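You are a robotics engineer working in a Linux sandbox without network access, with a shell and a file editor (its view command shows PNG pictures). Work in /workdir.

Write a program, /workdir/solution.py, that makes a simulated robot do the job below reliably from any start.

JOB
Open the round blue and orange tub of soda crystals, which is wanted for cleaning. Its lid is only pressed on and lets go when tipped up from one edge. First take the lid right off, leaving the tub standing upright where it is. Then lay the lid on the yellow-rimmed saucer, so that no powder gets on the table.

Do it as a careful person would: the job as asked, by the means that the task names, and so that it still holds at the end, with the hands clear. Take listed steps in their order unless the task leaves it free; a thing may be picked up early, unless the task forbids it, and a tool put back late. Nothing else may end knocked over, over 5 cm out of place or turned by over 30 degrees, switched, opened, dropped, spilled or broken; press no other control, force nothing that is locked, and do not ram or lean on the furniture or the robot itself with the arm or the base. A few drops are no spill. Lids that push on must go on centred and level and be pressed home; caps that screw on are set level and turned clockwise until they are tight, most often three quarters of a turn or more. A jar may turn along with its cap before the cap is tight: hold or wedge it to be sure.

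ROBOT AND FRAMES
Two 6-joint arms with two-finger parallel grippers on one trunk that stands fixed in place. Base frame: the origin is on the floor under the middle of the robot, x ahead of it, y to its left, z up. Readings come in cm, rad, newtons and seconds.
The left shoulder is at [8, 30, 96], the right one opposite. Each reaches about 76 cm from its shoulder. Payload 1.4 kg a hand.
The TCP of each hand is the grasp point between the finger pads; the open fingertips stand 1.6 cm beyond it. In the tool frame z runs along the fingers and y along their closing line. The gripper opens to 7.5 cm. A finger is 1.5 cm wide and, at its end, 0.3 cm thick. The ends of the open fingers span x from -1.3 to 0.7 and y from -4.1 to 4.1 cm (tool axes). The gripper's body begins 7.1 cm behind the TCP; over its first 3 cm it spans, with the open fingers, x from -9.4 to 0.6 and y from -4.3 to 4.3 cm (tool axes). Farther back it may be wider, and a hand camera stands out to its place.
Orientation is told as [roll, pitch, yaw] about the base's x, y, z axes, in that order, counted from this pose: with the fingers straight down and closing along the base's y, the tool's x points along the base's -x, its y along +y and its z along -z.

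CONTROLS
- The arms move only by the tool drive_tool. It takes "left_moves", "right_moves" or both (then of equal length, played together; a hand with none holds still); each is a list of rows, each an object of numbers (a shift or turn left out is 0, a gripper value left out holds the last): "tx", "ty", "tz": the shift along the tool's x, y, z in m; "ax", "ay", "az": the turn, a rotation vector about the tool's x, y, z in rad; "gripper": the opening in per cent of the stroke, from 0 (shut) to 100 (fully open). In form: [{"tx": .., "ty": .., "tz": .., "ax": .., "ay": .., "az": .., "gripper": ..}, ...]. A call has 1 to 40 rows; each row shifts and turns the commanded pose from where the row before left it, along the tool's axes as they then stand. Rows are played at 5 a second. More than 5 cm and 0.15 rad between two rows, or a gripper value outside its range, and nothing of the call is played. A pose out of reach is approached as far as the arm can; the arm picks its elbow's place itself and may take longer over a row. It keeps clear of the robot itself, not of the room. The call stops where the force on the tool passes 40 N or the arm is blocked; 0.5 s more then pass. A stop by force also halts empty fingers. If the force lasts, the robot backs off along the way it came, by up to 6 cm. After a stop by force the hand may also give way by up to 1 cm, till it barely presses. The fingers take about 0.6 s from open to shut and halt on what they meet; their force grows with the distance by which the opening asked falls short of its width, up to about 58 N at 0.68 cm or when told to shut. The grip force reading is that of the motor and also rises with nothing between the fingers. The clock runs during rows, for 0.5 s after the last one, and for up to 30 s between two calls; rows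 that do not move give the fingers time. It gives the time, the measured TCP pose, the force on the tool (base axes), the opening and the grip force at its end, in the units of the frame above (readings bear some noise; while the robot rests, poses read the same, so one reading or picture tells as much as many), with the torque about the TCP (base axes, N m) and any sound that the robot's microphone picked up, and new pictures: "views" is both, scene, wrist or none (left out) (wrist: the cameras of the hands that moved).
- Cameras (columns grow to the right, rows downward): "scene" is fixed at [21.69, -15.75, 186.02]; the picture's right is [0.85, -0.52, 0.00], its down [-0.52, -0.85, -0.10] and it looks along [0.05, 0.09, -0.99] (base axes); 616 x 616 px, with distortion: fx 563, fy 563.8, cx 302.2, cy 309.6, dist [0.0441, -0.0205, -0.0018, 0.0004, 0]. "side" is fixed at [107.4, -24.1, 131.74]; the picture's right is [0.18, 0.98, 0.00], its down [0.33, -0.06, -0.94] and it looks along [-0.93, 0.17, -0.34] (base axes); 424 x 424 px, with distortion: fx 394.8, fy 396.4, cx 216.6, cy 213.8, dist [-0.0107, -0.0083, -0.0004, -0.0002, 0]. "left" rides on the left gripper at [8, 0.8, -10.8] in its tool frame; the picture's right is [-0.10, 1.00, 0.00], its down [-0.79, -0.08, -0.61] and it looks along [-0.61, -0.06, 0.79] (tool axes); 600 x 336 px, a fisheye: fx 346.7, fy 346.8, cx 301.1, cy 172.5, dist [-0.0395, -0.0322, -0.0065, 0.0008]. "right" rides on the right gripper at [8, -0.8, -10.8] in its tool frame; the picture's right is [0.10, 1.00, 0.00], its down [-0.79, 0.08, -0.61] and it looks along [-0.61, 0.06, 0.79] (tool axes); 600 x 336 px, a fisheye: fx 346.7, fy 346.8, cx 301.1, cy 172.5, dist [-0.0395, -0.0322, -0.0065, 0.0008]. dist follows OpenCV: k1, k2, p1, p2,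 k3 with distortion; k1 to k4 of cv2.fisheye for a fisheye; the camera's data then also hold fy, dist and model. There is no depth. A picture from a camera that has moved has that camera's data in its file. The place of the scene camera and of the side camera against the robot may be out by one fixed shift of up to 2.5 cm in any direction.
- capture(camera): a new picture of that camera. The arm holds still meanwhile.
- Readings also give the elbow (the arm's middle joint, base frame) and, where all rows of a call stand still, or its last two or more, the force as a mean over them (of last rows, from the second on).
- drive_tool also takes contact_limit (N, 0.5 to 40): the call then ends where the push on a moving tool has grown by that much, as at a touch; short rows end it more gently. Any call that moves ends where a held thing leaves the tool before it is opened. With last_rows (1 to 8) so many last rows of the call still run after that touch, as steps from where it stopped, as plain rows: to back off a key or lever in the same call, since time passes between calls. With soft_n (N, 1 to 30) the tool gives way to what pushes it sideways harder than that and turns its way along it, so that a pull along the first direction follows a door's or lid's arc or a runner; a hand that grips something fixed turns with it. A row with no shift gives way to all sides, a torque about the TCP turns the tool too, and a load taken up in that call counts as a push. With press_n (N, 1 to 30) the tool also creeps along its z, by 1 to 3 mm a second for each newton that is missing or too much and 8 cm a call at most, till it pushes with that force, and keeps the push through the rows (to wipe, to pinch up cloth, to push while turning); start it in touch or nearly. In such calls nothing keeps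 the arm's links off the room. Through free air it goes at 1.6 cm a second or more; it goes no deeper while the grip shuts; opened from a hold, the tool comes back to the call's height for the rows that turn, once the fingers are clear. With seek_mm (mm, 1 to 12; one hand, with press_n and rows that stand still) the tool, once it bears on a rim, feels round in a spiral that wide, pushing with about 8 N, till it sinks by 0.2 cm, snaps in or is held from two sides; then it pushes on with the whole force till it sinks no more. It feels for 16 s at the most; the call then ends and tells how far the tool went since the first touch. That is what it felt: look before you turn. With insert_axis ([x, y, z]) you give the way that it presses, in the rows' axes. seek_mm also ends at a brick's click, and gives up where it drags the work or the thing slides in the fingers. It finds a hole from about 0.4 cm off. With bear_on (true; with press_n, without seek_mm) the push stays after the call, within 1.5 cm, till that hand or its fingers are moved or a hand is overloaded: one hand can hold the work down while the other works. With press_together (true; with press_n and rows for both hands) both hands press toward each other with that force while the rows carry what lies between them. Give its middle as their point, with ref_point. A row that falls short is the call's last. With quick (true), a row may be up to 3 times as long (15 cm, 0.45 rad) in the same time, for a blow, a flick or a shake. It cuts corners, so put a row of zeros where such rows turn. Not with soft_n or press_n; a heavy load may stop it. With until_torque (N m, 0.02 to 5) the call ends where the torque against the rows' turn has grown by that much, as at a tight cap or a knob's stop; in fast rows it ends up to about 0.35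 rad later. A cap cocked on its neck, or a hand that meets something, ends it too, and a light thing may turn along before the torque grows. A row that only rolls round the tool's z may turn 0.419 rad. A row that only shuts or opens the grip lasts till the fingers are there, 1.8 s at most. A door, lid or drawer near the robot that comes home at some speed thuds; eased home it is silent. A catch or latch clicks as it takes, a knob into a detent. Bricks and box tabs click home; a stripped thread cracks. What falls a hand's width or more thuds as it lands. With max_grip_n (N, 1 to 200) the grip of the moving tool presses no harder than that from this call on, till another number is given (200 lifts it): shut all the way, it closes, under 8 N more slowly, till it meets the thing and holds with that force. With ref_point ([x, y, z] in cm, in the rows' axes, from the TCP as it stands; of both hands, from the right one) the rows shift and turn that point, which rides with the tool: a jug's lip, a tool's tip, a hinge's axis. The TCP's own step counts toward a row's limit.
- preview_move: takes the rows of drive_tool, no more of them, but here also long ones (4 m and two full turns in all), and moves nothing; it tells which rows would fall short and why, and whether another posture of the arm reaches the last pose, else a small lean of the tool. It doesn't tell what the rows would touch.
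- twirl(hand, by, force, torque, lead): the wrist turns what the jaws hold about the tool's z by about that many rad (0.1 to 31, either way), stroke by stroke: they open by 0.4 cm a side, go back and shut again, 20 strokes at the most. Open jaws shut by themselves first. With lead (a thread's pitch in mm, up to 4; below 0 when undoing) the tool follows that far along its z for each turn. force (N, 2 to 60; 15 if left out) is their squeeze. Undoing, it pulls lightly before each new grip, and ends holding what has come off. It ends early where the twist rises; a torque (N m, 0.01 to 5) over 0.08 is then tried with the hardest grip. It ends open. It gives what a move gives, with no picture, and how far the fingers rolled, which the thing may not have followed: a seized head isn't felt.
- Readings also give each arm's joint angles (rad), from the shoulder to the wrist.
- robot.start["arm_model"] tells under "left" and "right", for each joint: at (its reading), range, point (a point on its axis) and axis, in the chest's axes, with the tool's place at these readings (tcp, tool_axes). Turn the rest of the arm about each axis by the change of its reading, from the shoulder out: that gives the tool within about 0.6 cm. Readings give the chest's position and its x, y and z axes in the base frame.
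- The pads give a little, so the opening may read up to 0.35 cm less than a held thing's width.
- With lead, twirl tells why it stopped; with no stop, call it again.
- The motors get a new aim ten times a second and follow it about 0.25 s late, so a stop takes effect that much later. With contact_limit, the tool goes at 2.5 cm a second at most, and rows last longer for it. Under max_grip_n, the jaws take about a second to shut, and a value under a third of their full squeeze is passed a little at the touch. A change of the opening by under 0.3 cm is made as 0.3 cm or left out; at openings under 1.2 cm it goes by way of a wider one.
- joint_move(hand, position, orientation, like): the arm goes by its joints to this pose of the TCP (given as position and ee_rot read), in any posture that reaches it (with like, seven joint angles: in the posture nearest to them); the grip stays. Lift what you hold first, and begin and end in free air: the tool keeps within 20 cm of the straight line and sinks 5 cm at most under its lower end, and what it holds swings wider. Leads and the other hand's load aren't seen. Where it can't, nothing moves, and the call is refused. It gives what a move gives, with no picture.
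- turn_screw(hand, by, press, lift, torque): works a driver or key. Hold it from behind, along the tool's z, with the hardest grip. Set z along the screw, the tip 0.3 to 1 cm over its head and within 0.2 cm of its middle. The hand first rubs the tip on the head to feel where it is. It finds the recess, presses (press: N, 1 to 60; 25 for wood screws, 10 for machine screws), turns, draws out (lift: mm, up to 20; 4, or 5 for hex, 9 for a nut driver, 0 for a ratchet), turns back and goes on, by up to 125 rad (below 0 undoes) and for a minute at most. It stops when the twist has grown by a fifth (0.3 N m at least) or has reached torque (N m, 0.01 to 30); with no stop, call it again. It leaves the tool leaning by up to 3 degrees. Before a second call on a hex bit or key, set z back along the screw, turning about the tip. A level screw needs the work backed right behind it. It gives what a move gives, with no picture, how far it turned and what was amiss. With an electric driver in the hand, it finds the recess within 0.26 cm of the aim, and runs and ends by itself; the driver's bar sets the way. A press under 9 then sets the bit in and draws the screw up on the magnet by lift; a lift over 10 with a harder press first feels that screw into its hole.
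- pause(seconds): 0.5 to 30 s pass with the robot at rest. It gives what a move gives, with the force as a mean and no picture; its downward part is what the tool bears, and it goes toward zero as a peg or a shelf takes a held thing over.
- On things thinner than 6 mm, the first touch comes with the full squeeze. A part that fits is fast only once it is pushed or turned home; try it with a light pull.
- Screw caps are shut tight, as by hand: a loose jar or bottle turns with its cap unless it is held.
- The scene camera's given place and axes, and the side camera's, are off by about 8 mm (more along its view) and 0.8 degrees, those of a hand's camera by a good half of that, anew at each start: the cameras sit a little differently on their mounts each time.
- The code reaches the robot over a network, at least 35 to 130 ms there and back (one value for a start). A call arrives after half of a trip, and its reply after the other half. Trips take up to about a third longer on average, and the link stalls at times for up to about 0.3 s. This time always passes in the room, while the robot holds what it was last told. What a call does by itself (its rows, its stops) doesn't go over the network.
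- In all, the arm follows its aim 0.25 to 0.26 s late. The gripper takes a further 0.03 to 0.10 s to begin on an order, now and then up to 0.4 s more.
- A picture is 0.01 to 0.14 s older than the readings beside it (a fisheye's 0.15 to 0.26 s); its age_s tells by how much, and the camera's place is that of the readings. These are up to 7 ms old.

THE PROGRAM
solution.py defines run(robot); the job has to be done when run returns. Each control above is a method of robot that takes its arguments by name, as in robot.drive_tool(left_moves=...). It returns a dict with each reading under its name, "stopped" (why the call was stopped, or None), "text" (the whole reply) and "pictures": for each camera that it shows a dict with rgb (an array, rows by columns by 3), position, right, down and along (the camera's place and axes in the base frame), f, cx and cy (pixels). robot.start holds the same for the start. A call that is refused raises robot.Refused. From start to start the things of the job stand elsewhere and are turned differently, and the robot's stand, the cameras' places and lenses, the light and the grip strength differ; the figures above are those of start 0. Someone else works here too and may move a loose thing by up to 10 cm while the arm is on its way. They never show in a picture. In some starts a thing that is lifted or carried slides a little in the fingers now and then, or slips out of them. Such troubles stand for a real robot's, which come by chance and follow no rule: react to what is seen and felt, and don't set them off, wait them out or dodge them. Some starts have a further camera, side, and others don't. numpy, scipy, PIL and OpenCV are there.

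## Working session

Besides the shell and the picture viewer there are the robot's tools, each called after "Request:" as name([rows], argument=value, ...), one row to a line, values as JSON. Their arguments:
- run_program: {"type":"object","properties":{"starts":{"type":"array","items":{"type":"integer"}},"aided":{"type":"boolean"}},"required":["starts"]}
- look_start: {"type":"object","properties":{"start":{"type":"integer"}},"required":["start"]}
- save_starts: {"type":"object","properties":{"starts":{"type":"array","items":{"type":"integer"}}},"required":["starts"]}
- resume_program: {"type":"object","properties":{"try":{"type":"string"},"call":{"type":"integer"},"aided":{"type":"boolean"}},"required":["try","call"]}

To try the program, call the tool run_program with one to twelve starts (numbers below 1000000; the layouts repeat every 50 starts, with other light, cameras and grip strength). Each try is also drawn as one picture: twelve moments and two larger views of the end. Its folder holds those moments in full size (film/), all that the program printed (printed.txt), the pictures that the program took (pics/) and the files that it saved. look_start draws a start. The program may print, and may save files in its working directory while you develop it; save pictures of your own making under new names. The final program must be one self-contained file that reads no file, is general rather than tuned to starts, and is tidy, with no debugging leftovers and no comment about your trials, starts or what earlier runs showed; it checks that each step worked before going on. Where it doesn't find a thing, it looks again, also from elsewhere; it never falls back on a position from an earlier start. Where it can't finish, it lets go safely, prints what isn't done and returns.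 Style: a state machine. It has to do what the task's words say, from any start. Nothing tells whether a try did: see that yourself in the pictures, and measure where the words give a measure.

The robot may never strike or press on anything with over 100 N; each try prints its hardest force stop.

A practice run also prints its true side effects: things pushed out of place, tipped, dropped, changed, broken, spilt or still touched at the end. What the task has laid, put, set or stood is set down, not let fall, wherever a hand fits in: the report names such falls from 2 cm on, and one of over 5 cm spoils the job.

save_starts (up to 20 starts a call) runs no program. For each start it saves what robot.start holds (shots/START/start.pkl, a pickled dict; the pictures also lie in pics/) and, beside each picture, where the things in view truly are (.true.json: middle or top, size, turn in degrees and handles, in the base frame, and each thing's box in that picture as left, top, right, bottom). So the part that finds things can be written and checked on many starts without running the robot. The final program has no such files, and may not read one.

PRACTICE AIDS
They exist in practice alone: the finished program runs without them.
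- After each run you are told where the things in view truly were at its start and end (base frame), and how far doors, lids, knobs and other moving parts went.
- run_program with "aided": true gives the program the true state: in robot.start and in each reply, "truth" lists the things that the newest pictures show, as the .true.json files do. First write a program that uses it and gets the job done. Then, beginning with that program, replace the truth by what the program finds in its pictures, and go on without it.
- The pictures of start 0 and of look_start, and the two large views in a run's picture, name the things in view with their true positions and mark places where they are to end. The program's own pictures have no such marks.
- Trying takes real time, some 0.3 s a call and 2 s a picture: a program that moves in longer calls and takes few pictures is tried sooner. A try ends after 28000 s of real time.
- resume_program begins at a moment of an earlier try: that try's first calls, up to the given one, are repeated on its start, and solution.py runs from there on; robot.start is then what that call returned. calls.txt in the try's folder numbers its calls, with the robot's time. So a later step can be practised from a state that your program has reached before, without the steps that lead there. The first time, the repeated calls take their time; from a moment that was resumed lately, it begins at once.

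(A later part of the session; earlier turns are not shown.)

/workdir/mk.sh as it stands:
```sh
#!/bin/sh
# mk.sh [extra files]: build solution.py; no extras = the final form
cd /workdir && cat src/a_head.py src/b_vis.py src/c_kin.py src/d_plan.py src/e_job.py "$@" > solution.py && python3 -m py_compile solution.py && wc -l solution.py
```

Request:
run_program(starts=[516,554,555,559,560,562,565,567,569,572,573,576], aided=true)

```text
start 516: the program ran to its end; ended at 122 s after 81 calls; force stops 0; side effects: none; picture: runs/055_start516/film.png
truly, at the start (base frame, cm): soda crystals tub middle [51.2, -13.6, 94.0], turned 134.0 degrees; lid middle [51.2, -13.6, 99.2], turned 134.0 degrees; saucer middle [53.3, 18.4, 89.5], turned -50.0 degrees; round stool seat middle [19.0, -56.0, 64.3], turned to -0.0 degrees (shut -1350.0, open 4050.0); ramekin middle [67.3, -42.0, 90.9], turned -90.0 degrees
truly, at the end (base frame, cm): soda crystals tub middle [52.2, -13.9, 94.0], turned 133.0 degrees; lid middle [52.1, 17.9, 90.8], turned 164.0 degrees; saucer middle [53.3, 18.5, 89.5], turned -51.0 degrees; ramekin middle [67.3, -42.0, 90.9], turned -90.0 degrees
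truly, parts that move: round stool seat turns from -1350 (shut) to 4050 (open) degrees: -0 at the start, -0 to -0 on the way, -0 at the end
! Q12+ lid off 1.3 z90.8 t6 n81

start 554: the program ran to its end; ended at 126 s after 80 calls; force stops 0; side effects: none; picture: runs/055_start554/film.png
truly, at the start (base frame, cm): soda crystals tub middle [36.4, -20.1, 94.0], turned 156.0 degrees; lid middle [36.4, -20.1, 99.2], turned 156.0 degrees; saucer middle [44.0, -3.9, 89.5], turned -93.0 degrees; ramekin middle [53.8, -42.0, 90.9], turned -90.0 degrees; monitor power button middle [40.8, -81.6, 103.6], slid to -0.0 (shut 0.0, open 0.2); round stool seat middle [9.0, -56.0, 64.3], turned to -0.0 degrees (shut -1350.0, open 4050.0)
truly, at the end (base frame, cm): soda crystals tub middle [36.6, -20.7, 94.0], turned 152.0 degrees; lid middle [43.5, -2.9, 90.8], turned 161.0 degrees; saucer middle [43.9, -4.1, 89.5], turned -96.0 degrees; ramekin middle [53.8, -42.0, 90.9], turned -90.0 degrees
truly, parts that move: monitor power button slides from 0 (shut) to 2 (open) mm: -0 at the start, -0 to -0 on the way, -0 at the end; round stool seat turns from -1350 (shut) to 4050 (open) degrees: -0 at the start, -0 to -0 on the way, -0 at the end
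! Q12+ lid off 1.3 z90.8 t5 n80

start 555: the program ran to its end; ended at 121 s after 80 calls; force stops 0; side effects: none; picture: runs/055_start555/film.png
truly, at the start (base frame, cm): soda crystals tub middle [46.1, -21.7, 94.0], turned -121.0 degrees; lid middle [46.1, -21.7, 99.2], turned -121.0 degrees; saucer middle [53.1, 19.9, 89.5], turned 148.0 degrees; monitor power button middle [40.8, -76.6, 103.6], slid to -0.0 (shut 0.0, open 0.2); ramekin middle [57.7, -37.0, 90.9], turned -90.0 degrees; round stool seat middle [9.0, -51.0, 64.3], turned to -0.0 degrees (shut -1350.0, open 4050.0)
truly, at the end (base frame, cm): soda crystals tub middle [46.4, -22.1, 94.0], turned -124.0 degrees; lid middle [54.8, 20.3, 90.8], turned -18.0 degrees; saucer middle [53.3, 19.9, 89.5], turned 148.0 degrees; ramekin middle [57.7, -37.0, 90.9], turned -90.0 degrees
truly, parts that move: monitor power button slides from 0 (shut) to 2 (open) mm: -0 at the start, -0 to -0 on the way, -0 at the end; round stool seat turns from -1350 (shut) to 4050 (open) degrees: -0 at the start, -0 to -0 on the way, -0 at the end
! Q12+ lid off 1.6 z90.8 t9 n80

start 559: the program ran to its end; ended at 119 s after 78 calls; force stops 0; side effects: none; picture: runs/055_start559/film.png
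truly, at the start (base frame, cm): soda crystals tub middle [53.3, -12.0, 94.0], turned 154.0 degrees; lid middle [53.3, -12.0, 99.2], turned 154.0 degrees; saucer middle [41.7, 7.6, 89.5], turned -49.0 degrees; monitor power button middle [40.8, -81.6, 103.6], slid to -0.0 (shut 0.0, open 0.2); ramekin middle [65.0, -45.7, 90.9], turned -90.0 degrees; round stool seat middle [9.0, -56.0, 64.3], turned to -0.0 degrees (shut -1350.0, open 4050.0)
truly, at the end (base frame, cm): soda crystals tub middle [54.1, -11.9, 94.0], turned 155.0 degrees; lid middle [40.8, 7.3, 90.7], turned 150.0 degrees; saucer middle [42.0, 7.9, 89.5], turned -51.0 degrees; monitor power button middle [40.8, -81.6, 103.6], slid to -0.0 (shut 0.0, open 0.2); ramekin middle [65.0, -45.7, 90.9], turned -90.0 degrees
truly, parts that move: monitor power button slides from 0 (shut) to 2 (open) mm: -0 at the start, -0 to -0 on the way, -0 at the end; round stool seat turns from -1350 (shut) to 4050 (open) degrees: -0 at the start, -0 to -0 on the way, -0 at the end
! Q12+ lid off 1.3 z90.7 t7 n78

start 560: the program ran to its end; ended at 114 s after 77 calls; force stops 0; side effects: none; picture: runs/055_start560/film.png
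truly, at the start (base frame, cm): soda crystals tub middle [61.1, -14.2, 94.0], turned -15.0 degrees; lid middle [61.1, -14.2, 99.2], turned -15.0 degrees; saucer middle [43.6, 3.0, 89.5], turned -17.0 degrees; monitor power button middle [40.8, -86.6, 103.6], slid to -0.0 (shut 0.0, open 0.2); ramekin middle [65.0, -43.9, 90.9], turned -90.0 degrees; round stool seat middle [9.0, -61.0, 64.3], turned to -0.0 degrees (shut -1350.0, open 4050.0)
truly, at the end (base frame, cm): soda crystals tub middle [61.8, -14.7, 94.0], turned -15.0 degrees; lid middle [42.5, 4.9, 90.8], turned -7.0 degrees; saucer middle [43.4, 3.8, 89.5], turned -17.0 degrees; ramekin middle [65.0, -43.9, 90.9], turned -90.0 degrees; monitor power button middle [40.8, -86.6, 103.6], slid to -0.0 (shut 0.0, open 0.2)
truly, parts that move: monitor power button slides from 0 (shut) to 2 (open) mm: -0 at the start, -0 to -0 on the way, -0 at the end; round stool seat turns from -1350 (shut) to 4050 (open) degrees: -0 at the start, -0 to -0 on the way, -0 at the end
! Q12+ lid off 1.4 z90.8 t6 n77

start 562: the program ran to its end; ended at 122 s after 74 calls; force stops 0; side effects: none; picture: runs/055_start562/film.png
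truly, at the start (base frame, cm): soda crystals tub middle [49.5, -17.0, 94.0], turned 157.0 degrees; lid middle [49.5, -17.0, 99.2], turned 157.0 degrees; saucer middle [40.5, 14.5, 89.5], turned -116.0 degrees; monitor power button middle [40.8, -76.6, 103.6], slid to -0.0 (shut 0.0, open 0.2); round stool seat middle [9.0, -51.0, 64.3], turned to -0.0 degrees (shut -1350.0, open 4050.0); ramekin middle [65.0, -45.2, 90.9], turned -90.0 degrees
truly, at the end (base frame, cm): soda crystals tub middle [50.1, -16.9, 94.0], turned 157.0 degrees; lid middle [39.9, 14.2, 90.7], turned 159.0 degrees; saucer middle [41.0, 15.0, 89.5], turned -117.0 degrees; monitor power button middle [40.8, -76.6, 103.6], slid to -0.0 (shut 0.0, open 0.2); ramekin middle [65.0, -45.2, 90.9], turned -90.0 degrees
truly, parts that move: monitor power button slides from 0 (shut) to 2 (open) mm: -0 at the start, -0 to -0 on the way, -0 at the end; round stool seat turns from -1350 (shut) to 4050 (open) degrees: -0 at the start, -0 to -0 on the way, -0 at the end
! Q12+ lid off 1.4 z90.7 t5 n74

start 565: the program ran to its end; ended at 129 s after 83 calls; force stops 0; side effects: none; picture: runs/055_start565/film.png
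truly, at the start (base frame, cm): soda crystals tub middle [51.9, -14.4, 94.0], turned -44.0 degrees; lid middle [51.9, -14.4, 99.2], turned -44.0 degrees; saucer middle [50.5, 18.7, 89.5], turned -173.0 degrees; round stool seat middle [14.0, -56.0, 64.3], turned to -0.0 degrees (shut -1350.0, open 4050.0); ramekin middle [70.0, -33.5, 90.9], turned -90.0 degrees
truly, at the end (base frame, cm): soda crystals tub middle [52.4, -14.1, 94.0], turned -45.0 degrees; lid middle [51.8, 19.3, 90.8], turned -67.0 degrees; saucer middle [50.3, 18.5, 89.5], turned -174.0 degrees; ramekin middle [70.0, -33.5, 90.9], turned -90.0 degrees
truly, parts that move: round stool seat turns from -1350 (shut) to 4050 (open) degrees: -0 at the start, -0 to -0 on the way, -0 at the end
! Q12+ lid off 1.7 z90.8 t6 n83

start 567: the program ran to its end; ended at 126 s after 79 calls; force stops 0; side effects: none; picture: runs/055_start567/film.png
truly, at the start (base frame, cm): soda crystals tub middle [61.3, -6.9, 94.0], turned -46.0 degrees; lid middle [61.3, -6.9, 99.2], turned -46.0 degrees; saucer middle [38.9, 9.6, 89.5], turned 171.0 degrees; monitor power button middle [40.8, -86.6, 103.6], slid to -0.0 (shut 0.0, open 0.2); ramekin middle [65.0, -38.6, 90.9], turned -90.0 degrees; round stool seat middle [9.0, -61.0, 64.3], turned to -0.0 degrees (shut -1350.0, open 4050.0)
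truly, at the end (base frame, cm): soda crystals tub middle [62.0, -6.9, 94.0], turned -49.0 degrees; lid middle [38.7, 8.9, 90.8], turned 24.0 degrees; saucer middle [39.3, 10.1, 89.5], turned 170.0 degrees; ramekin middle [65.0, -38.6, 90.9], turned -90.0 degrees; monitor power button middle [40.8, -86.6, 103.6], slid to -0.0 (shut 0.0, open 0.2)
truly, parts that move: monitor power button slides from 0 (shut) to 2 (open) mm: -0 at the start, -0 to -0 on the way, -0 at the end; round stool seat turns from -1350 (shut) to 4050 (open) degrees: -0 at the start, -0 to -0 on the way, -0 at the end
! Q12+ lid off 1.3 z90.8 t6 n79

start 569: the program ran to its end; ended at 125 s after 81 calls; force stops 0; side effects: none; picture: runs/055_start569/film.png
truly, at the start (base frame, cm): soda crystals tub middle [60.0, -8.4, 94.0], turned 76.0 degrees; lid middle [60.0, -8.4, 99.2], turned 76.0 degrees; saucer middle [63.5, 20.3, 89.5], turned -73.0 degrees; monitor power button middle [40.8, -81.6, 103.6], slid to -0.0 (shut 0.0, open 0.2); round stool seat middle [9.0, -56.0, 64.3], turned to -0.0 degrees (shut -1350.0, open 4050.0)
truly, at the end (base frame, cm): soda crystals tub middle [60.6, -8.9, 94.0], turned 72.0 degrees; lid middle [62.4, 21.4, 90.8], turned 109.0 degrees; saucer middle [63.7, 20.5, 89.5], turned -73.0 degrees; ramekin middle [65.0, -31.2, 90.9], turned -90.0 degrees
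truly, parts that move: monitor power button slides from 0 (shut) to 2 (open) mm: -0 at the start, -0 to -0 on the way, -0 at the end; round stool seat turns from -1350 (shut) to 4050 (open) degrees: -0 at the start, -0 to -0 on the way, -0 at the end
! Q12+ lid off 1.6 z90.8 t9 n81

start 572: the program ran to its end; ended at 113 s after 74 calls; force stops 0; side effects: none; picture: runs/055_start572/film.png
truly, at the start (base frame, cm): soda crystals tub middle [45.8, -10.9, 94.0], turned 82.0 degrees; lid middle [45.8, -10.9, 99.2], turned 82.0 degrees; saucer middle [54.1, 17.3, 89.5], turned -142.0 degrees; round stool seat middle [14.0, -56.0, 64.3], turned to -0.0 degrees (shut -1350.0, open 4050.0); ramekin middle [70.0, -31.2, 90.9], turned -90.0 degrees
truly, at the end (base frame, cm): soda crystals tub middle [46.3, -11.4, 94.0], turned 78.0 degrees; lid middle [53.7, 18.1, 90.8], turned 101.0 degrees; saucer middle [54.4, 16.9, 89.5], turned -147.0 degrees; ramekin middle [70.0, -31.2, 90.9], turned -90.0 degrees
truly, parts that move: round stool seat turns from -1350 (shut) to 4050 (open) degrees: -0 at the start, -0 to -0 on the way, -0 at the end
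! Q12+ lid off 1.4 z90.8 t8 n74

start 573: the program ran to its end; ended at 127 s after 79 calls; force stops 0; side effects: none; picture: runs/055_start573/film.png
truly, at the start (base frame, cm): soda crystals tub middle [55.7, -9.3, 94.0], turned -48.0 degrees; lid middle [55.7, -9.3, 99.2], turned -48.0 degrees; saucer middle [43.6, 16.7, 89.5], turned -164.0 degrees; monitor power button middle [40.8, -81.6, 103.6], slid to -0.0 (shut 0.0, open 0.2); round stool seat middle [9.0, -56.0, 64.3], turned to -0.0 degrees (shut -1350.0, open 4050.0)
truly, at the end (base frame, cm): soda crystals tub middle [56.7, -9.5, 94.0], turned -51.0 degrees; lid middle [43.4, 15.7, 90.8], turned -1.0 degrees; saucer middle [43.9, 17.0, 89.5], turned -164.0 degrees; monitor power button middle [40.8, -81.6, 103.6], slid to -0.0 (shut 0.0, open 0.2); ramekin middle [65.0, -28.4, 90.9], turned -90.0 degrees
truly, parts that move: monitor power button slides from 0 (shut) to 2 (open) mm: -0 at the start, -0 to -0 on the way, -0 at the end; round stool seat turns from -1350 (shut) to 4050 (open) degrees: -0 at the start, -0 to -0 on the way, -0 at the end
! Q12+ lid off 1.4 z90.8 t8 n79

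start 576: the program ran to its end; ended at 123 s after 83 calls; force stops 0; side effects: none; picture: runs/055_start576/film.png
truly, at the start (base frame, cm): soda crystals tub middle [62.7, -20.2, 94.0], turned 173.0 degrees; lid middle [62.7, -20.2, 99.2], turned 173.0 degrees; saucer middle [54.2, 10.3, 89.5], turned 72.0 degrees; round stool seat middle [14.0, -41.0, 64.3], turned to -0.0 degrees (shut -1350.0, open 4050.0); ramekin middle [70.0, -35.9, 90.9], turned -90.0 degrees
truly, at the end (base frame, cm): soda crystals tub middle [63.1, -20.4, 94.0], turned 171.0 degrees; lid middle [52.4, 10.9, 90.8], turned -95.0 degrees; saucer middle [53.9, 10.7, 89.5], turned 77.0 degrees; monitor power button middle [45.8, -66.6, 103.6], slid to -0.0 (shut 0.0, open 0.2); ramekin middle [70.0, -35.9, 90.9], turned -90.0 degrees
truly, parts that move: round stool seat turns from -1350 (shut) to 4050 (open) degrees: -0 at the start, -0 to -0 on the way, -0 at the end; monitor power button slides from 0 (shut) to 2 (open) mm: -0 at the start, -0 to -0 on the way, -0 at the end
! Q12+ lid off 1.5 z90.8 t8 n83
```

```bash
cd /workdir; ./mk.sh; cp -r src src_v13; grep -n "truth\|open(\|pickle\|print(" solution.py; python3 -m pyflakes solution.py 2>&1 | head
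```

```text
1450 solution.py
741:            print(f"The {arm.hand} arm's aim stays uncertain: {refusal}")
1450:        print(f"Not done: {undone} on the saucer ({job.setbacks[-1]}).")
python3.13: No module named pyflakes
```

View /workdir/runs/055_start569/film.png

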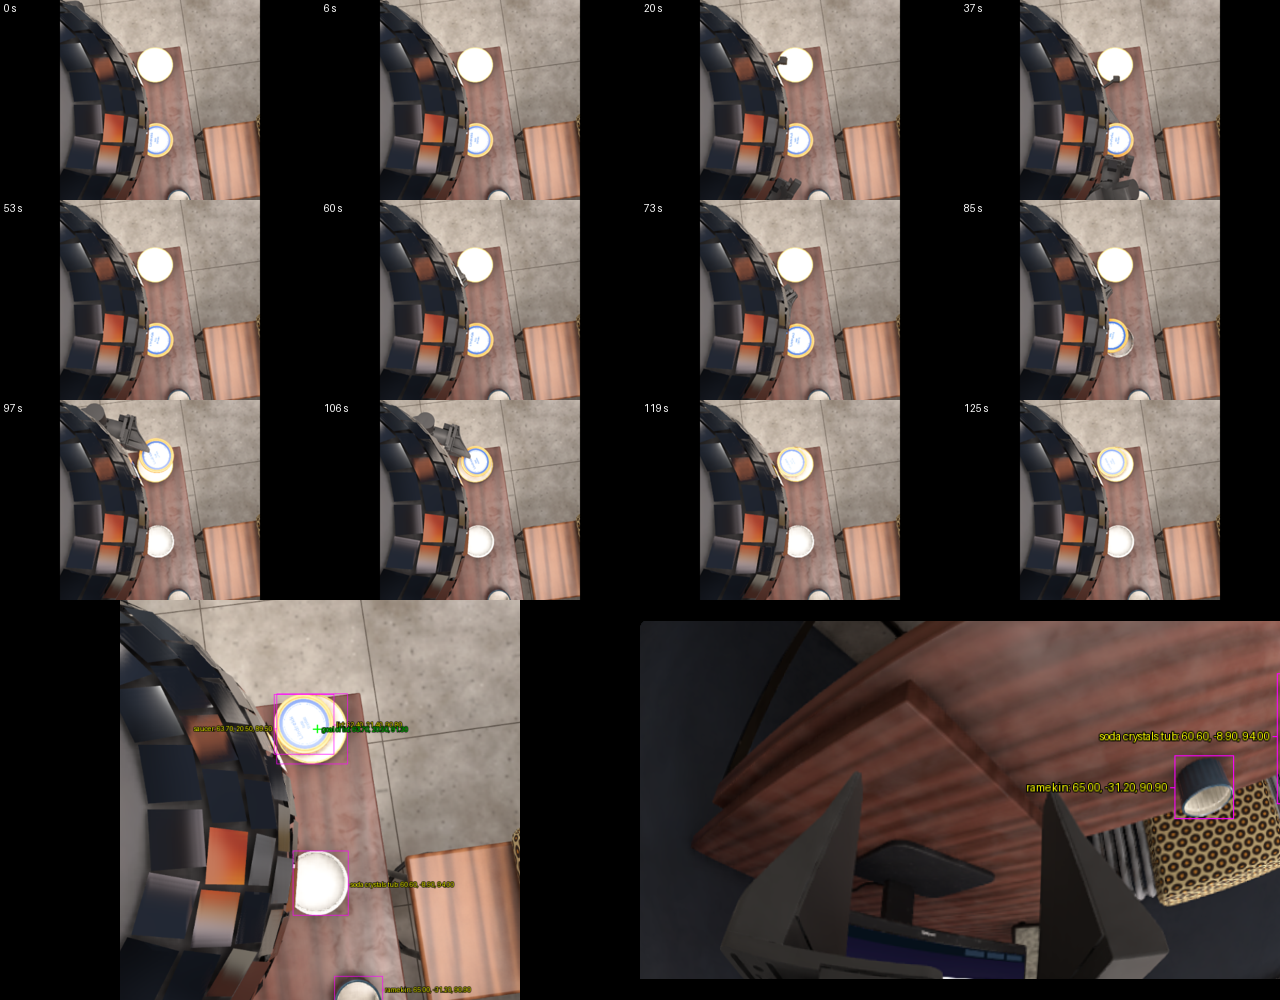

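Request:
run_program(starts=[627,631,634], aided=false)

```text
start 627: the program ran to its end; ended at 130 s after 84 calls; force stops 0; side effects: none; picture: runs/056_start627/film.png
truly, at the start (base frame, cm): soda crystals tub middle [54.1, -11.2, 94.0], turned -32.0 degrees; lid middle [54.1, -11.2, 99.2], turned -32.0 degrees; saucer middle [68.3, 6.6, 89.5], turned 87.0 degrees; monitor power button middle [40.8, -81.6, 103.6], slid to -0.0 (shut 0.0, open 0.2); round stool seat middle [9.0, -56.0, 64.3], turned to -0.0 degrees (shut -1350.0, open 4050.0)
truly, at the end (base frame, cm): soda crystals tub middle [54.9, -12.0, 94.0], turned -38.0 degrees; lid middle [67.0, 7.2, 90.7], turned -2.0 degrees; saucer middle [68.3, 6.5, 89.5], turned 84.0 degrees; ramekin middle [69.5, -42.0, 90.9], turned -90.0 degrees
truly, parts that move: monitor power button slides from 0 (shut) to 2 (open) mm: -0 at the start, -0 to -0 on the way, -0 at the end; round stool seat turns from -1350 (shut) to 4050 (open) degrees: -0 at the start, -0 to -0 on the way, -0 at the end

start 631: the program ran to its end; ended at 129 s after 80 calls; force stops 0; side effects: none; picture: runs/056_start631/film.png
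truly, at the start (base frame, cm): soda crystals tub middle [66.2, -12.2, 94.0], turned -33.0 degrees; lid middle [66.2, -12.2, 99.2], turned -33.0 degrees; saucer middle [46.9, 16.2, 89.5], turned 89.0 degrees; ramekin middle [65.0, -39.9, 90.9], turned -90.0 degrees; monitor power button middle [40.8, -86.6, 103.6], slid to -0.0 (shut 0.0, open 0.2); round stool seat middle [9.0, -61.0, 64.3], turned to -0.0 degrees (shut -1350.0, open 4050.0)
truly, at the end (base frame, cm): soda crystals tub middle [66.9, -12.6, 94.0], turned -36.0 degrees; lid middle [46.1, 15.6, 90.8], turned 21.0 degrees; saucer middle [47.3, 16.4, 89.5], turned 89.0 degrees; ramekin middle [65.0, -39.9, 90.9], turned -90.0 degrees; monitor power button middle [40.8, -86.6, 103.6], slid to -0.0 (shut 0.0, open 0.2)
truly, parts that move: monitor power button slides from 0 (shut) to 2 (open) mm: -0 at the start, -0 to -0 on the way, -0 at the end; round stool seat turns from -1350 (shut) to 4050 (open) degrees: -0 at the start, -0 to -0 on the way, -0 at the end

start 634: the program ran to its end; ended at 119 s after 76 calls; force stops 0; side effects: none; picture: runs/056_start634/film.png
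truly, at the start (base frame, cm): soda crystals tub middle [49.8, 5.4, 94.0], turned -89.0 degrees; lid middle [49.8, 5.4, 99.2], turned -89.0 degrees; saucer middle [52.9, 21.9, 89.5], turned -1.0 degrees; round stool seat middle [14.0, -56.0, 64.3], turned to -0.0 degrees (shut -1350.0, open 4050.0); ramekin middle [70.0, -29.8, 90.9], turned -90.0 degrees
truly, at the end (base frame, cm): soda crystals tub middle [50.5, 4.8, 94.0], turned -93.0 degrees; lid middle [51.9, 22.1, 90.7], turned -81.0 degrees; saucer middle [53.1, 21.4, 89.5], turned -5.0 degrees; ramekin middle [70.0, -29.8, 90.9], turned -90.0 degrees
truly, parts that move: round stool seat turns from -1350 (shut) to 4050 (open) degrees: -0 at the start, -0 to -0 on the way, -0 at the end
```

Request:
run_program(starts=[36,37,38,39,40,41,42,43,44,45], aided=false)

```text
start 36: the program ran to its end; ended at 114 s after 76 calls; force stops 0; side effects: none; picture: runs/057_start36/film.png
truly, at the start (base frame, cm): soda crystals tub middle [44.3, -4.5, 94.0], turned 118.0 degrees; lid middle [44.3, -4.5, 99.2], turned 118.0 degrees; saucer middle [63.8, 20.4, 89.5], turned -132.0 degrees; round stool seat middle [14.0, -51.0, 64.3], turned to -0.0 degrees (shut -1350.0, open 4050.0); ramekin middle [70.0, -28.9, 90.9], turned -90.0 degrees
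truly, at the end (base frame, cm): soda crystals tub middle [44.7, -5.2, 94.0], turned 115.0 degrees; lid middle [63.0, 20.8, 90.8], turned 145.0 degrees; saucer middle [64.1, 20.1, 89.5], turned -133.0 degrees; ramekin middle [70.0, -28.9, 90.9], turned -90.0 degrees
truly, parts that move: round stool seat turns from -1350 (shut) to 4050 (open) degrees: -0 at the start, -0 to -0 on the way, -0 at the end

start 37: the program ran to its end; ended at 122 s after 77 calls; force stops 0; side effects: none; picture: runs/057_start37/film.png
truly, at the start (base frame, cm): soda crystals tub middle [52.9, -12.7, 94.0], turned 117.0 degrees; lid middle [52.9, -12.7, 99.2], turned 117.0 degrees; saucer middle [49.4, 16.0, 89.5], turned -175.0 degrees; monitor power button middle [40.8, -81.6, 103.6], slid to -0.0 (shut 0.0, open 0.2); round stool seat middle [9.0, -56.0, 64.3], turned to -0.0 degrees (shut -1350.0, open 4050.0)
truly, at the end (base frame, cm): soda crystals tub middle [53.2, -12.9, 94.0], turned 115.0 degrees; lid middle [49.2, 16.7, 90.7], turned 141.0 degrees; saucer middle [49.8, 15.5, 89.5], turned -177.0 degrees; ramekin middle [65.0, -29.7, 90.9], turned -90.0 degrees
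truly, parts that move: monitor power button slides from 0 (shut) to 2 (open) mm: -0 at the start, -0 to -0 on the way, -0 at the end; round stool seat turns from -1350 (shut) to 4050 (open) degrees: -0 at the start, -0 to -0 on the way, -0 at the end

start 38: the program ran to its end; ended at 119 s after 77 calls; force stops 0; side effects: none; picture: runs/057_start38/film.png
truly, at the start (base frame, cm): soda crystals tub middle [47.9, -6.5, 94.0], turned 89.0 degrees; lid middle [47.9, -6.5, 99.2], turned 89.0 degrees; saucer middle [62.9, 13.4, 89.5], turned -60.0 degrees; round stool seat middle [19.0, -46.0, 64.3], turned to -0.0 degrees (shut -1350.0, open 4050.0)
truly, at the end (base frame, cm): soda crystals tub middle [48.4, -6.9, 94.0], turned 85.0 degrees; lid middle [62.2, 13.8, 90.7], turned 113.0 degrees; saucer middle [63.3, 13.0, 89.5], turned -61.0 degrees
truly, parts that move: round stool seat turns from -1350 (shut) to 4050 (open) degrees: -0 at the start, -0 to -0 on the way, -0 at the end

start 39: the program ran to its end; ended at 122 s after 83 calls; force stops 0; side effects: none; picture: runs/057_start39/film.png
truly, at the start (base frame, cm): soda crystals tub middle [66.6, -5.6, 94.0], turned -22.0 degrees; lid middle [66.6, -5.6, 99.2], turned -22.0 degrees; saucer middle [42.1, 8.5, 89.5], turned 72.0 degrees; ramekin middle [70.0, -36.7, 90.9], turned -90.0 degrees; round stool seat middle [14.0, -61.0, 64.3], turned to -0.0 degrees (shut -1350.0, open 4050.0)
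truly, at the end (base frame, cm): soda crystals tub middle [67.1, -5.5, 94.0], turned -24.0 degrees; lid middle [42.1, 7.3, 90.8], turned 65.0 degrees; saucer middle [42.1, 8.6, 89.5], turned 73.0 degrees; ramekin middle [70.0, -36.7, 90.9], turned -90.0 degrees
truly, parts that move: round stool seat turns from -1350 (shut) to 4050 (open) degrees: -0 at the start, -0 to -0 on the way, -0 at the end

start 40: the program ran to its end; ended at 129 s after 82 calls; force stops 0; side effects: none; picture: runs/057_start40/film.png
truly, at the start (base frame, cm): soda crystals tub middle [63.9, -18.1, 94.0], turned 113.0 degrees; lid middle [63.9, -18.1, 99.2], turned 113.0 degrees; saucer middle [53.3, 10.3, 89.5], turned 133.0 degrees; ramekin middle [70.0, -35.9, 90.9], turned -90.0 degrees; round stool seat middle [14.0, -61.0, 64.3], turned to -0.0 degrees (shut -1350.0, open 4050.0)
truly, at the end (base frame, cm): soda crystals tub middle [64.4, -18.8, 94.0], turned 111.0 degrees; lid middle [52.3, 10.0, 90.7], turned -159.0 degrees; saucer middle [53.6, 10.4, 89.5], turned 134.0 degrees; ramekin middle [70.0, -35.9, 90.9], turned -90.0 degrees
truly, parts that move: round stool seat turns from -1350 (shut) to 4050 (open) degrees: -0 at the start, -0 to -0 on the way, -0 at the end

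start 41: the program ran to its end; ended at 120 s after 80 calls; force stops 0; side effects: none; picture: runs/057_start41/film.png
truly, at the start (base frame, cm): soda crystals tub middle [61.8, -19.0, 94.0], turned -107.0 degrees; lid middle [61.8, -19.0, 99.2], turned -107.0 degrees; saucer middle [63.7, 19.0, 89.5], turned 140.0 degrees; round stool seat middle [34.0, -51.0, 64.3], turned to -0.0 degrees (shut -1350.0, open 4050.0); ramekin middle [79.3, -37.0, 90.9], turned -90.0 degrees
truly, at the end (base frame, cm): soda crystals tub middle [62.5, -19.4, 94.0], turned -107.0 degrees; lid middle [63.1, 19.0, 90.8], turned -40.0 degrees; saucer middle [64.4, 18.9, 89.5], turned 142.0 degrees
truly, parts that move: round stool seat turns from -1350 (shut) to 4050 (open) degrees: -0 at the start, -0 to -0 on the way, -0 at the end

start 42: the program ran to its end; ended at 125 s after 79 calls; force stops 0; side effects: none; picture: runs/057_start42/film.png
truly, at the start (base frame, cm): soda crystals tub middle [64.3, 5.6, 94.0], turned -107.0 degrees; lid middle [64.3, 5.6, 99.2], turned -107.0 degrees; saucer middle [54.6, -13.0, 89.5], turned 44.0 degrees; patterned cushion middle [45.0, 51.8, 81.5]; backed stool seat middle [51.6, 45.3, 68.7], turned to -0.0 degrees (shut -1350.0, open 4050.0); ramekin middle [80.9, 24.3, 90.9], turned 45.0 degrees
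truly, at the end (base frame, cm): soda crystals tub middle [65.0, 5.4, 94.0], turned -107.0 degrees; lid middle [53.0, -12.6, 90.7], turned -69.0 degrees; saucer middle [54.3, -12.9, 89.5], turned 46.0 degrees; patterned cushion middle [45.0, 51.8, 81.5]
truly, parts that move: backed stool seat turns from -1350 (shut) to 4050 (open) degrees: -0 at the start, -0 to -0 on the way, -0 at the end

start 43: the program ran to its end; ended at 128 s after 87 calls; force stops 0; side effects: none; picture: runs/057_start43/film.png
truly, at the start (base frame, cm): soda crystals tub middle [61.3, -11.7, 94.0], turned -177.0 degrees; lid middle [61.3, -11.7, 99.2], turned -177.0 degrees; saucer middle [59.5, 18.2, 89.5], turned 81.0 degrees; monitor power button middle [40.8, -81.6, 103.6], slid to -0.0 (shut 0.0, open 0.2); round stool seat middle [9.0, -56.0, 64.3], turned to -0.0 degrees (shut -1350.0, open 4050.0)
truly, at the end (base frame, cm): soda crystals tub middle [61.8, -12.4, 94.0], turned -177.0 degrees; lid middle [58.8, 18.5, 90.7], turned -130.0 degrees; saucer middle [59.9, 17.9, 89.5], turned 81.0 degrees
truly, parts that move: monitor power button slides from 0 (shut) to 2 (open) mm: -0 at the start, -0 to -0 on the way, -0 at the end; round stool seat turns from -1350 (shut) to 4050 (open) degrees: -0 at the start, -0 to -0 on the way, -0 at the end

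start 44: the program ran to its end; ended at 139 s after 104 calls; force stops 0; side effects: none; picture: runs/057_start44/film.png
truly, at the start (base frame, cm): soda crystals tub middle [51.2, -18.7, 94.0], turned -117.0 degrees; lid middle [51.2, -18.7, 99.2], turned -117.0 degrees; saucer middle [41.9, 8.8, 89.5], turned -59.0 degrees; monitor power button middle [40.8, -76.6, 103.6], slid to -0.0 (shut 0.0, open 0.2); round stool seat middle [9.0, -51.0, 64.3], turned to -0.0 degrees (shut -1350.0, open 4050.0); ramekin middle [65.0, -41.3, 90.9], turned -90.0 degrees
truly, at the end (base frame, cm): soda crystals tub middle [52.3, -19.3, 94.0], turned -118.0 degrees; lid middle [40.9, 8.0, 90.7], turned -80.0 degrees; saucer middle [41.7, 9.1, 89.5], turned -59.0 degrees; monitor power button middle [40.8, -76.6, 103.6], slid to -0.0 (shut 0.0, open 0.2); ramekin middle [65.0, -41.3, 90.9], turned -90.0 degrees
truly, parts that move: monitor power button slides from 0 (shut) to 2 (open) mm: -0 at the start, -0 to -0 on the way, -0 at the end; round stool seat turns from -1350 (shut) to 4050 (open) degrees: -0 at the start, -0 to -0 on the way, -0 at the end

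start 45: the program ran to its end; ended at 117 s after 74 calls; force stops 0; side effects: none; picture: runs/057_start45/film.png
truly, at the start (base frame, cm): soda crystals tub middle [57.3, -15.4, 94.0], turned -79.0 degrees; lid middle [57.3, -15.4, 99.2], turned -79.0 degrees; saucer middle [41.5, -6.9, 89.5], turned -179.0 degrees; ramekin middle [60.1, -47.0, 90.9], turned -90.0 degrees; round stool seat middle [14.0, -61.0, 64.3], turned to -0.0 degrees (shut -1350.0, open 4050.0)
truly, at the end (base frame, cm): soda crystals tub middle [57.7, -16.1, 94.0], turned -83.0 degrees; lid middle [41.0, -5.9, 90.8], turned -86.0 degrees; saucer middle [41.3, -7.2, 89.5], turned 179.0 degrees; ramekin middle [60.1, -47.0, 90.9], turned -90.0 degrees
truly, parts that move: round stool seat turns from -1350 (shut) to 4050 (open) degrees: -0 at the start, -0 to -0 on the way, -0 at the end
```

Request:
run_program(starts=[46,47,48,49], aided=false)

```text
start 46: the program ran to its end; ended at 320 s after 214 calls; force stops 0; side effects: none; picture: runs/058_start46/film.png
truly, at the start (base frame, cm): soda crystals tub middle [63.2, -12.0, 94.0], turned 133.0 degrees; lid middle [63.2, -12.0, 99.2], turned 133.0 degrees; saucer middle [40.6, 16.3, 89.5], turned -59.0 degrees; monitor power button middle [40.8, -81.6, 103.6], slid to -0.0 (shut 0.0, open 0.2); round stool seat middle [9.0, -56.0, 64.3], turned to -0.0 degrees (shut -1350.0, open 4050.0)
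truly, at the end (base frame, cm): soda crystals tub middle [63.7, -11.2, 94.0], turned 127.0 degrees; lid middle [40.6, 15.2, 90.7], turned -146.0 degrees; saucer middle [40.5, 16.5, 89.5], turned -59.0 degrees; monitor power button middle [40.8, -81.6, 103.6], slid to -0.0 (shut 0.0, open 0.2); ramekin middle [65.0, -32.8, 90.9], turned -90.0 degrees
truly, parts that move: monitor power button slides from 0 (shut) to 2 (open) mm: -0 at the start, -0 to -0 on the way, -0 at the end; round stool seat turns from -1350 (shut) to 4050 (open) degrees: -0 at the start, -0 to -0 on the way, -0 at the end

start 47: the program ran to its end; ended at 121 s after 81 calls; force stops 0; side effects: none; picture: runs/058_start47/film.png
truly, at the start (base frame, cm): soda crystals tub middle [46.1, -31.2, 94.0], turned -147.0 degrees; lid middle [46.1, -31.2, 99.2], turned -147.0 degrees; saucer middle [51.9, -0.9, 89.5], turned 76.0 degrees; round stool seat middle [14.0, -61.0, 64.3], turned to -0.0 degrees (shut -1350.0, open 4050.0); monitor power button middle [45.8, -86.6, 103.6], slid to -0.0 (shut 0.0, open 0.2); round stool screw middle [14.0, -61.0, 47.5], slid to -0.0 (shut -3.0, open 9.0); ramekin middle [63.2, -47.0, 90.9], turned -90.0 degrees
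truly, at the end (base frame, cm): soda crystals tub middle [46.3, -31.9, 94.0], turned -151.0 degrees; lid middle [52.3, -1.4, 90.7], turned -146.0 degrees; saucer middle [51.9, -0.3, 89.5], turned 77.0 degrees; monitor power button middle [45.8, -86.6, 103.6], slid to -0.0 (shut 0.0, open 0.2); round stool seat middle [14.0, -61.0, 64.3], turned to -0.0 degrees (shut -1350.0, open 4050.0)
truly, parts that move: round stool seat turns from -1350 (shut) to 4050 (open) degrees: -0 at the start, -0 to -0 on the way, -0 at the end; monitor power button slides from 0 (shut) to 2 (open) mm: -0 at the start, -0 to -0 on the way, -0 at the end; round stool screw slides from -30 (shut) to 90 (open) mm: -0 at the start, -0 to -0 on the way, -0 at the end

start 48: the program ran to its end; ended at 122 s after 78 calls; force stops 0; side effects: none; picture: runs/058_start48/film.png
truly, at the start (base frame, cm): soda crystals tub middle [53.4, -1.4, 94.0], turned -127.0 degrees; lid middle [53.4, -1.4, 99.2], turned -127.0 degrees; saucer middle [58.5, 23.5, 89.5], turned 48.0 degrees; monitor power button middle [40.8, -76.6, 103.6], slid to -0.0 (shut 0.0, open 0.2); round stool seat middle [9.0, -51.0, 64.3], turned to -0.0 degrees (shut -1350.0, open 4050.0)
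truly, at the end (base frame, cm): soda crystals tub middle [53.8, -2.1, 94.0], turned -129.0 degrees; lid middle [57.6, 24.0, 90.8], turned -101.0 degrees; saucer middle [58.7, 23.3, 89.5], turned 46.0 degrees; ramekin middle [65.0, -26.8, 90.9], turned -90.0 degrees
truly, parts that move: monitor power button slides from 0 (shut) to 2 (open) mm: -0 at the start, -0 to -0 on the way, -0 at the end; round stool seat turns from -1350 (shut) to 4050 (open) degrees: -0 at the start, -0 to -0 on the way, -0 at the end

start 49: the program ran to its end; ended at 121 s after 78 calls; force stops 0; side effects: none; picture: runs/058_start49/film.png
truly, at the start (base frame, cm): soda crystals tub middle [49.4, -6.8, 94.0], turned -162.0 degrees; lid middle [49.4, -6.8, 99.2], turned -162.0 degrees; saucer middle [54.5, 16.7, 89.5], turned -82.0 degrees; round stool seat middle [19.0, -46.0, 64.3], turned to -0.0 degrees (shut -1350.0, open 4050.0)
truly, at the end (base frame, cm): soda crystals tub middle [49.8, -7.1, 94.0], turned -166.0 degrees; lid middle [55.2, 15.9, 90.7], turned -151.0 degrees; saucer middle [54.4, 16.6, 89.5], turned -86.0 degrees; ramekin middle [68.1, -32.0, 90.9], turned -90.0 degrees
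truly, parts that move: round stool seat turns from -1350 (shut) to 4050 (open) degrees: -0 at the start, -0 to -0 on the way, -0 at the end
```

```bash
cd /workdir; for d in runs/057_* runs/058_*; do echo "$d: $(cat $d/printed.txt 2>/dev/null | head -3)"; done; ls runs/057_start44 runs/057_start44/film; sed -n 1,110p runs/057_start44/calls.txt | cut -c1-90 | awk 'NR>18 && NR<62'
```

```text
runs/057_start36: 
runs/057_start37: 
runs/057_start38: 
runs/057_start39: 
runs/057_start40: 
runs/057_start41: 
runs/057_start42: 
runs/057_start43: 
runs/057_start44: 
runs/057_start45: 
runs/058_start46: 
runs/058_start47: 
runs/058_start48: 
runs/058_start49: 
runs/057_start44:
calls.txt
film
film.png
pics
printed.txt
solution.py

runs/057_start44/film:
00_0s.png
01_6s.png
02_25s.png
03_37s.png
04_48s.png
05_59s.png
06_75s.png
07_86s.png
08_98s.png
09_110s.png
10_129s.png
11_139s.png
19 31.0 s drive_tool
20 31.8 s drive_tool
21 32.5 s drive_tool
22 33.3 s drive_tool
23 34.1 s drive_tool
24 35.4 s drive_tool
25 35.4 s capture
26 36.8 s drive_tool
27 36.9 s capture
28 38.0 s drive_tool
29 38.0 s capture
30 39.4 s drive_tool
31 41.2 s drive_tool
32 42.6 s drive_tool
33 43.5 s drive_tool
34 44.9 s drive_tool
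35 46.5 s drive_tool
36 46.5 s capture
37 47.8 s drive_tool
38 48.7 s drive_tool
39 49.7 s drive_tool
40 49.8 s capture
41 51.0 s drive_tool
42 51.0 s capture
43 52.2 s drive_tool
44 52.2 s capture
45 53.7 s drive_tool
46 55.0 s drive_tool
47 55.8 s drive_tool
48 56.6 s drive_tool
49 57.6 s drive_tool
50 58.3 s drive_tool
51 59.1 s drive_tool
52 60.0 s drive_tool
53 60.9 s drive_tool
54 61.0 s capture
55 62.4 s drive_tool
56 62.5 s capture
57 63.5 s drive_tool
58 65.7 s drive_tool
59 67.3 s drive_tool
60 73.7 s drive_tool
61 74.5 s joint_move
```

```bash
cd /workdir; python3 - <<'EOF'
import cv2,glob,numpy as np
ims=[]
for d in sorted(glob.glob('runs/057_*')+glob.glob('runs/058_*')):
    im=cv2.imread(d+'/film.png')[600:1000,120:520].copy()
    cv2.putText(im,d[-2:],(5,25),0,0.9,(0,255,255),2); ims.append(im)
ims+= [ims[0]*0]*(15-len(ims))
cv2.imwrite('v/ends.png',np.vstack([np.hstack(ims[k:k+5]) for k in range(0,15,5)]))
EOF
cat runs/058_start46/calls.txt | awk '{printf "%s:%s:%s ", $1,$2,substr($4,1,1)} END{print ""}'; ls runs/058_start46/pics | grep png | tr '\n' ' '
```

```text
1:4.1:d 2:4.9:j 3:5.7:j 4:5.8:c 5:13.8:d 6:13.8:c 7:16.1:c 8:20.6:d 9:20.6:c 10:21.4:c 11:24.8:d 12:24.8:c 13:26.1:d 14:26.1:c 15:27.4:d 16:28.6:d 17:29.6:d 18:31.0:d 19:31.8:d 20:32.8:d 21:33.7:d 22:34.5:d 23:35.5:d 24:35.6:c 25:37.1:d 26:37.2:c 27:38.8:d 28:40.0:d 29:41.0:d 30:42.4:d 31:43.7:d 32:45.7:d 33:52.0:d 34:52.8:j 35:53.6:j 36:53.7:c 37:59.9:d 38:60.0:c 39:62.5:d 40:62.6:c 41:66.8:d 42:66.9:c 43:68.2:d 44:69.2:d 45:70.6:d 46:72.6:d 47:72.6:c 48:75.0:d 49:76.2:d 50:77.6:d 51:79.0:d 52:82.0:d 53:83.2:d 54:84.8:d 55:90.0:d 56:90.8:j 57:91.6:j 58:91.7:c 59:99.5:d 60:99.5:c 61:100.3:c 62:102.8:d 63:102.9:c 64:103.6:c 65:107.7:d 66:107.8:c 67:109.1:d 68:110.1:d 69:110.2:c 70:110.4:c 71:112.1:d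 72:112.2:c 73:114.5:d 74:116.0:d 75:116.8:d 76:117.7:d 77:119.9:d 78:121.5:d 79:123.1:d 80:124.3:d 81:125.9:d 82:128.7:d 83:128.8:c 84:129.6:c 85:132.7:d 86:132.8:c 87:133.6:c 88:137.6:d 89:137.7:c 90:139.0:d 91:140.0:d 92:140.1:c 93:141.3:d 94:141.4:c 95:142.5:d 96:142.6:c 97:145.1:d 98:146.9:d 99:147.7:d 100:148.5:d 101:149.3:d 102:150.3:d 103:151.1:d 104:152.4:d 105:153.4:d 106:154.4:d 107:155.6:d 108:157.0:d 109:163.4:d 110:164.2:j 111:165.0:j 112:165.1:c 113:173.8:d 114:173.9:c 115:174.9:c 116:178.3:d 117:178.4:c 118:179.0:c 119:182.7:d 120:182.8:c 121:184.1:d 122:185.1:d 123:185.2:c 124:186.5:d 125:187.7:d 126:189.1:d 127:189.9:d 128:190.8:d 129:191.7:d 130:192.8:d 131:193.6:d 132:194.9:d 133:195.9:d 134:196.9:d 135:198.7:d 136:199.9:d 137:201.3:d 138:208.2:d 139:209.0:j 140:209.8:j 141:209.9:c 142:217.3:d 143:217.4:c 144:218.2:c 145:221.0:d 146:221.0:c 147:221.9:c 148:225.6:d 149:225.7:c 150:226.8:d 151:226.9:c 152:227.2:c 153:228.6:d 154:230.0:d 155:230.8:d 156:231.6:d 157:232.4:d 158:233.2:d 159:234.2:d 160:235.1:d 161:235.2:c 162:236.7:d 163:236.7:c 164:237.8:d 165:240.4:d 166:242.2:d 167:243.4:d 168:245.1:d 169:250.9:d 170:251.7:j 171:252.5:j 172:252.6:c 173:258.6:d 174:258.7:c 175:260.8:d 176:260.9:c 177:264.6:d 178:264.7:c 179:267.2:d 180:268.6:d 181:270.8:d 182:270.9:c 183:273.3:d 184:274.4:d 185:274.5:c 186:276.1:d 187:277.9:d 188:280.6:d 189:281.9:d 190:281.9:c 191:282.9:d 192:284.8:d 193:286.7:d 194:289.7:d 195:294.0:d 196:295.6:d 197:295.7:c 198:297.2:d 199:297.3:c 200:298.6:d 201:300.0:d 202:301.0:d 203:301.1:c 204:304.1:d 205:305.3:d 206:307.5:d 207:310.3:d 208:315.6:d 209:316.4:j 210:317.1:j 211:317.2:c 212:318.8:d 213:319.6:j 214:320.4:j 
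000_left.png 000_right.png 000_scene.png 000_side.png 005_scene.png 008_left.png 009_right.png 012_left.png 013_right.png 015_left.png 018_right.png 029_left.png 032_left.png 044_scene.png 047_right.png 049_right.png 052_right.png 058_right.png 072_scene.png 075_left.png 076_right.png 078_left.png 079_right.png 082_left.png 085_left.png 086_right.png 088_right.png 102_left.png 103_right.png 105_left.png 106_right.png 109_left.png 112_left.png 114_right.png 116_right.png 135_scene.png 138_right.png 139_left.png 141_right.png 142_left.png 144_right.png 148_left.png 168_scene.png 170_left.png 171_right.png 174_left.png 175_right.png 177_left.png 179_right.png 180_right.png 190_left.png 192_left.png 202_scene.png 204_right.png 206_right.png 208_right.png 213_right.png 216_right.png 222_right.png 229_right.png 232_right.png 236_scene.png 245_scene.png 
```

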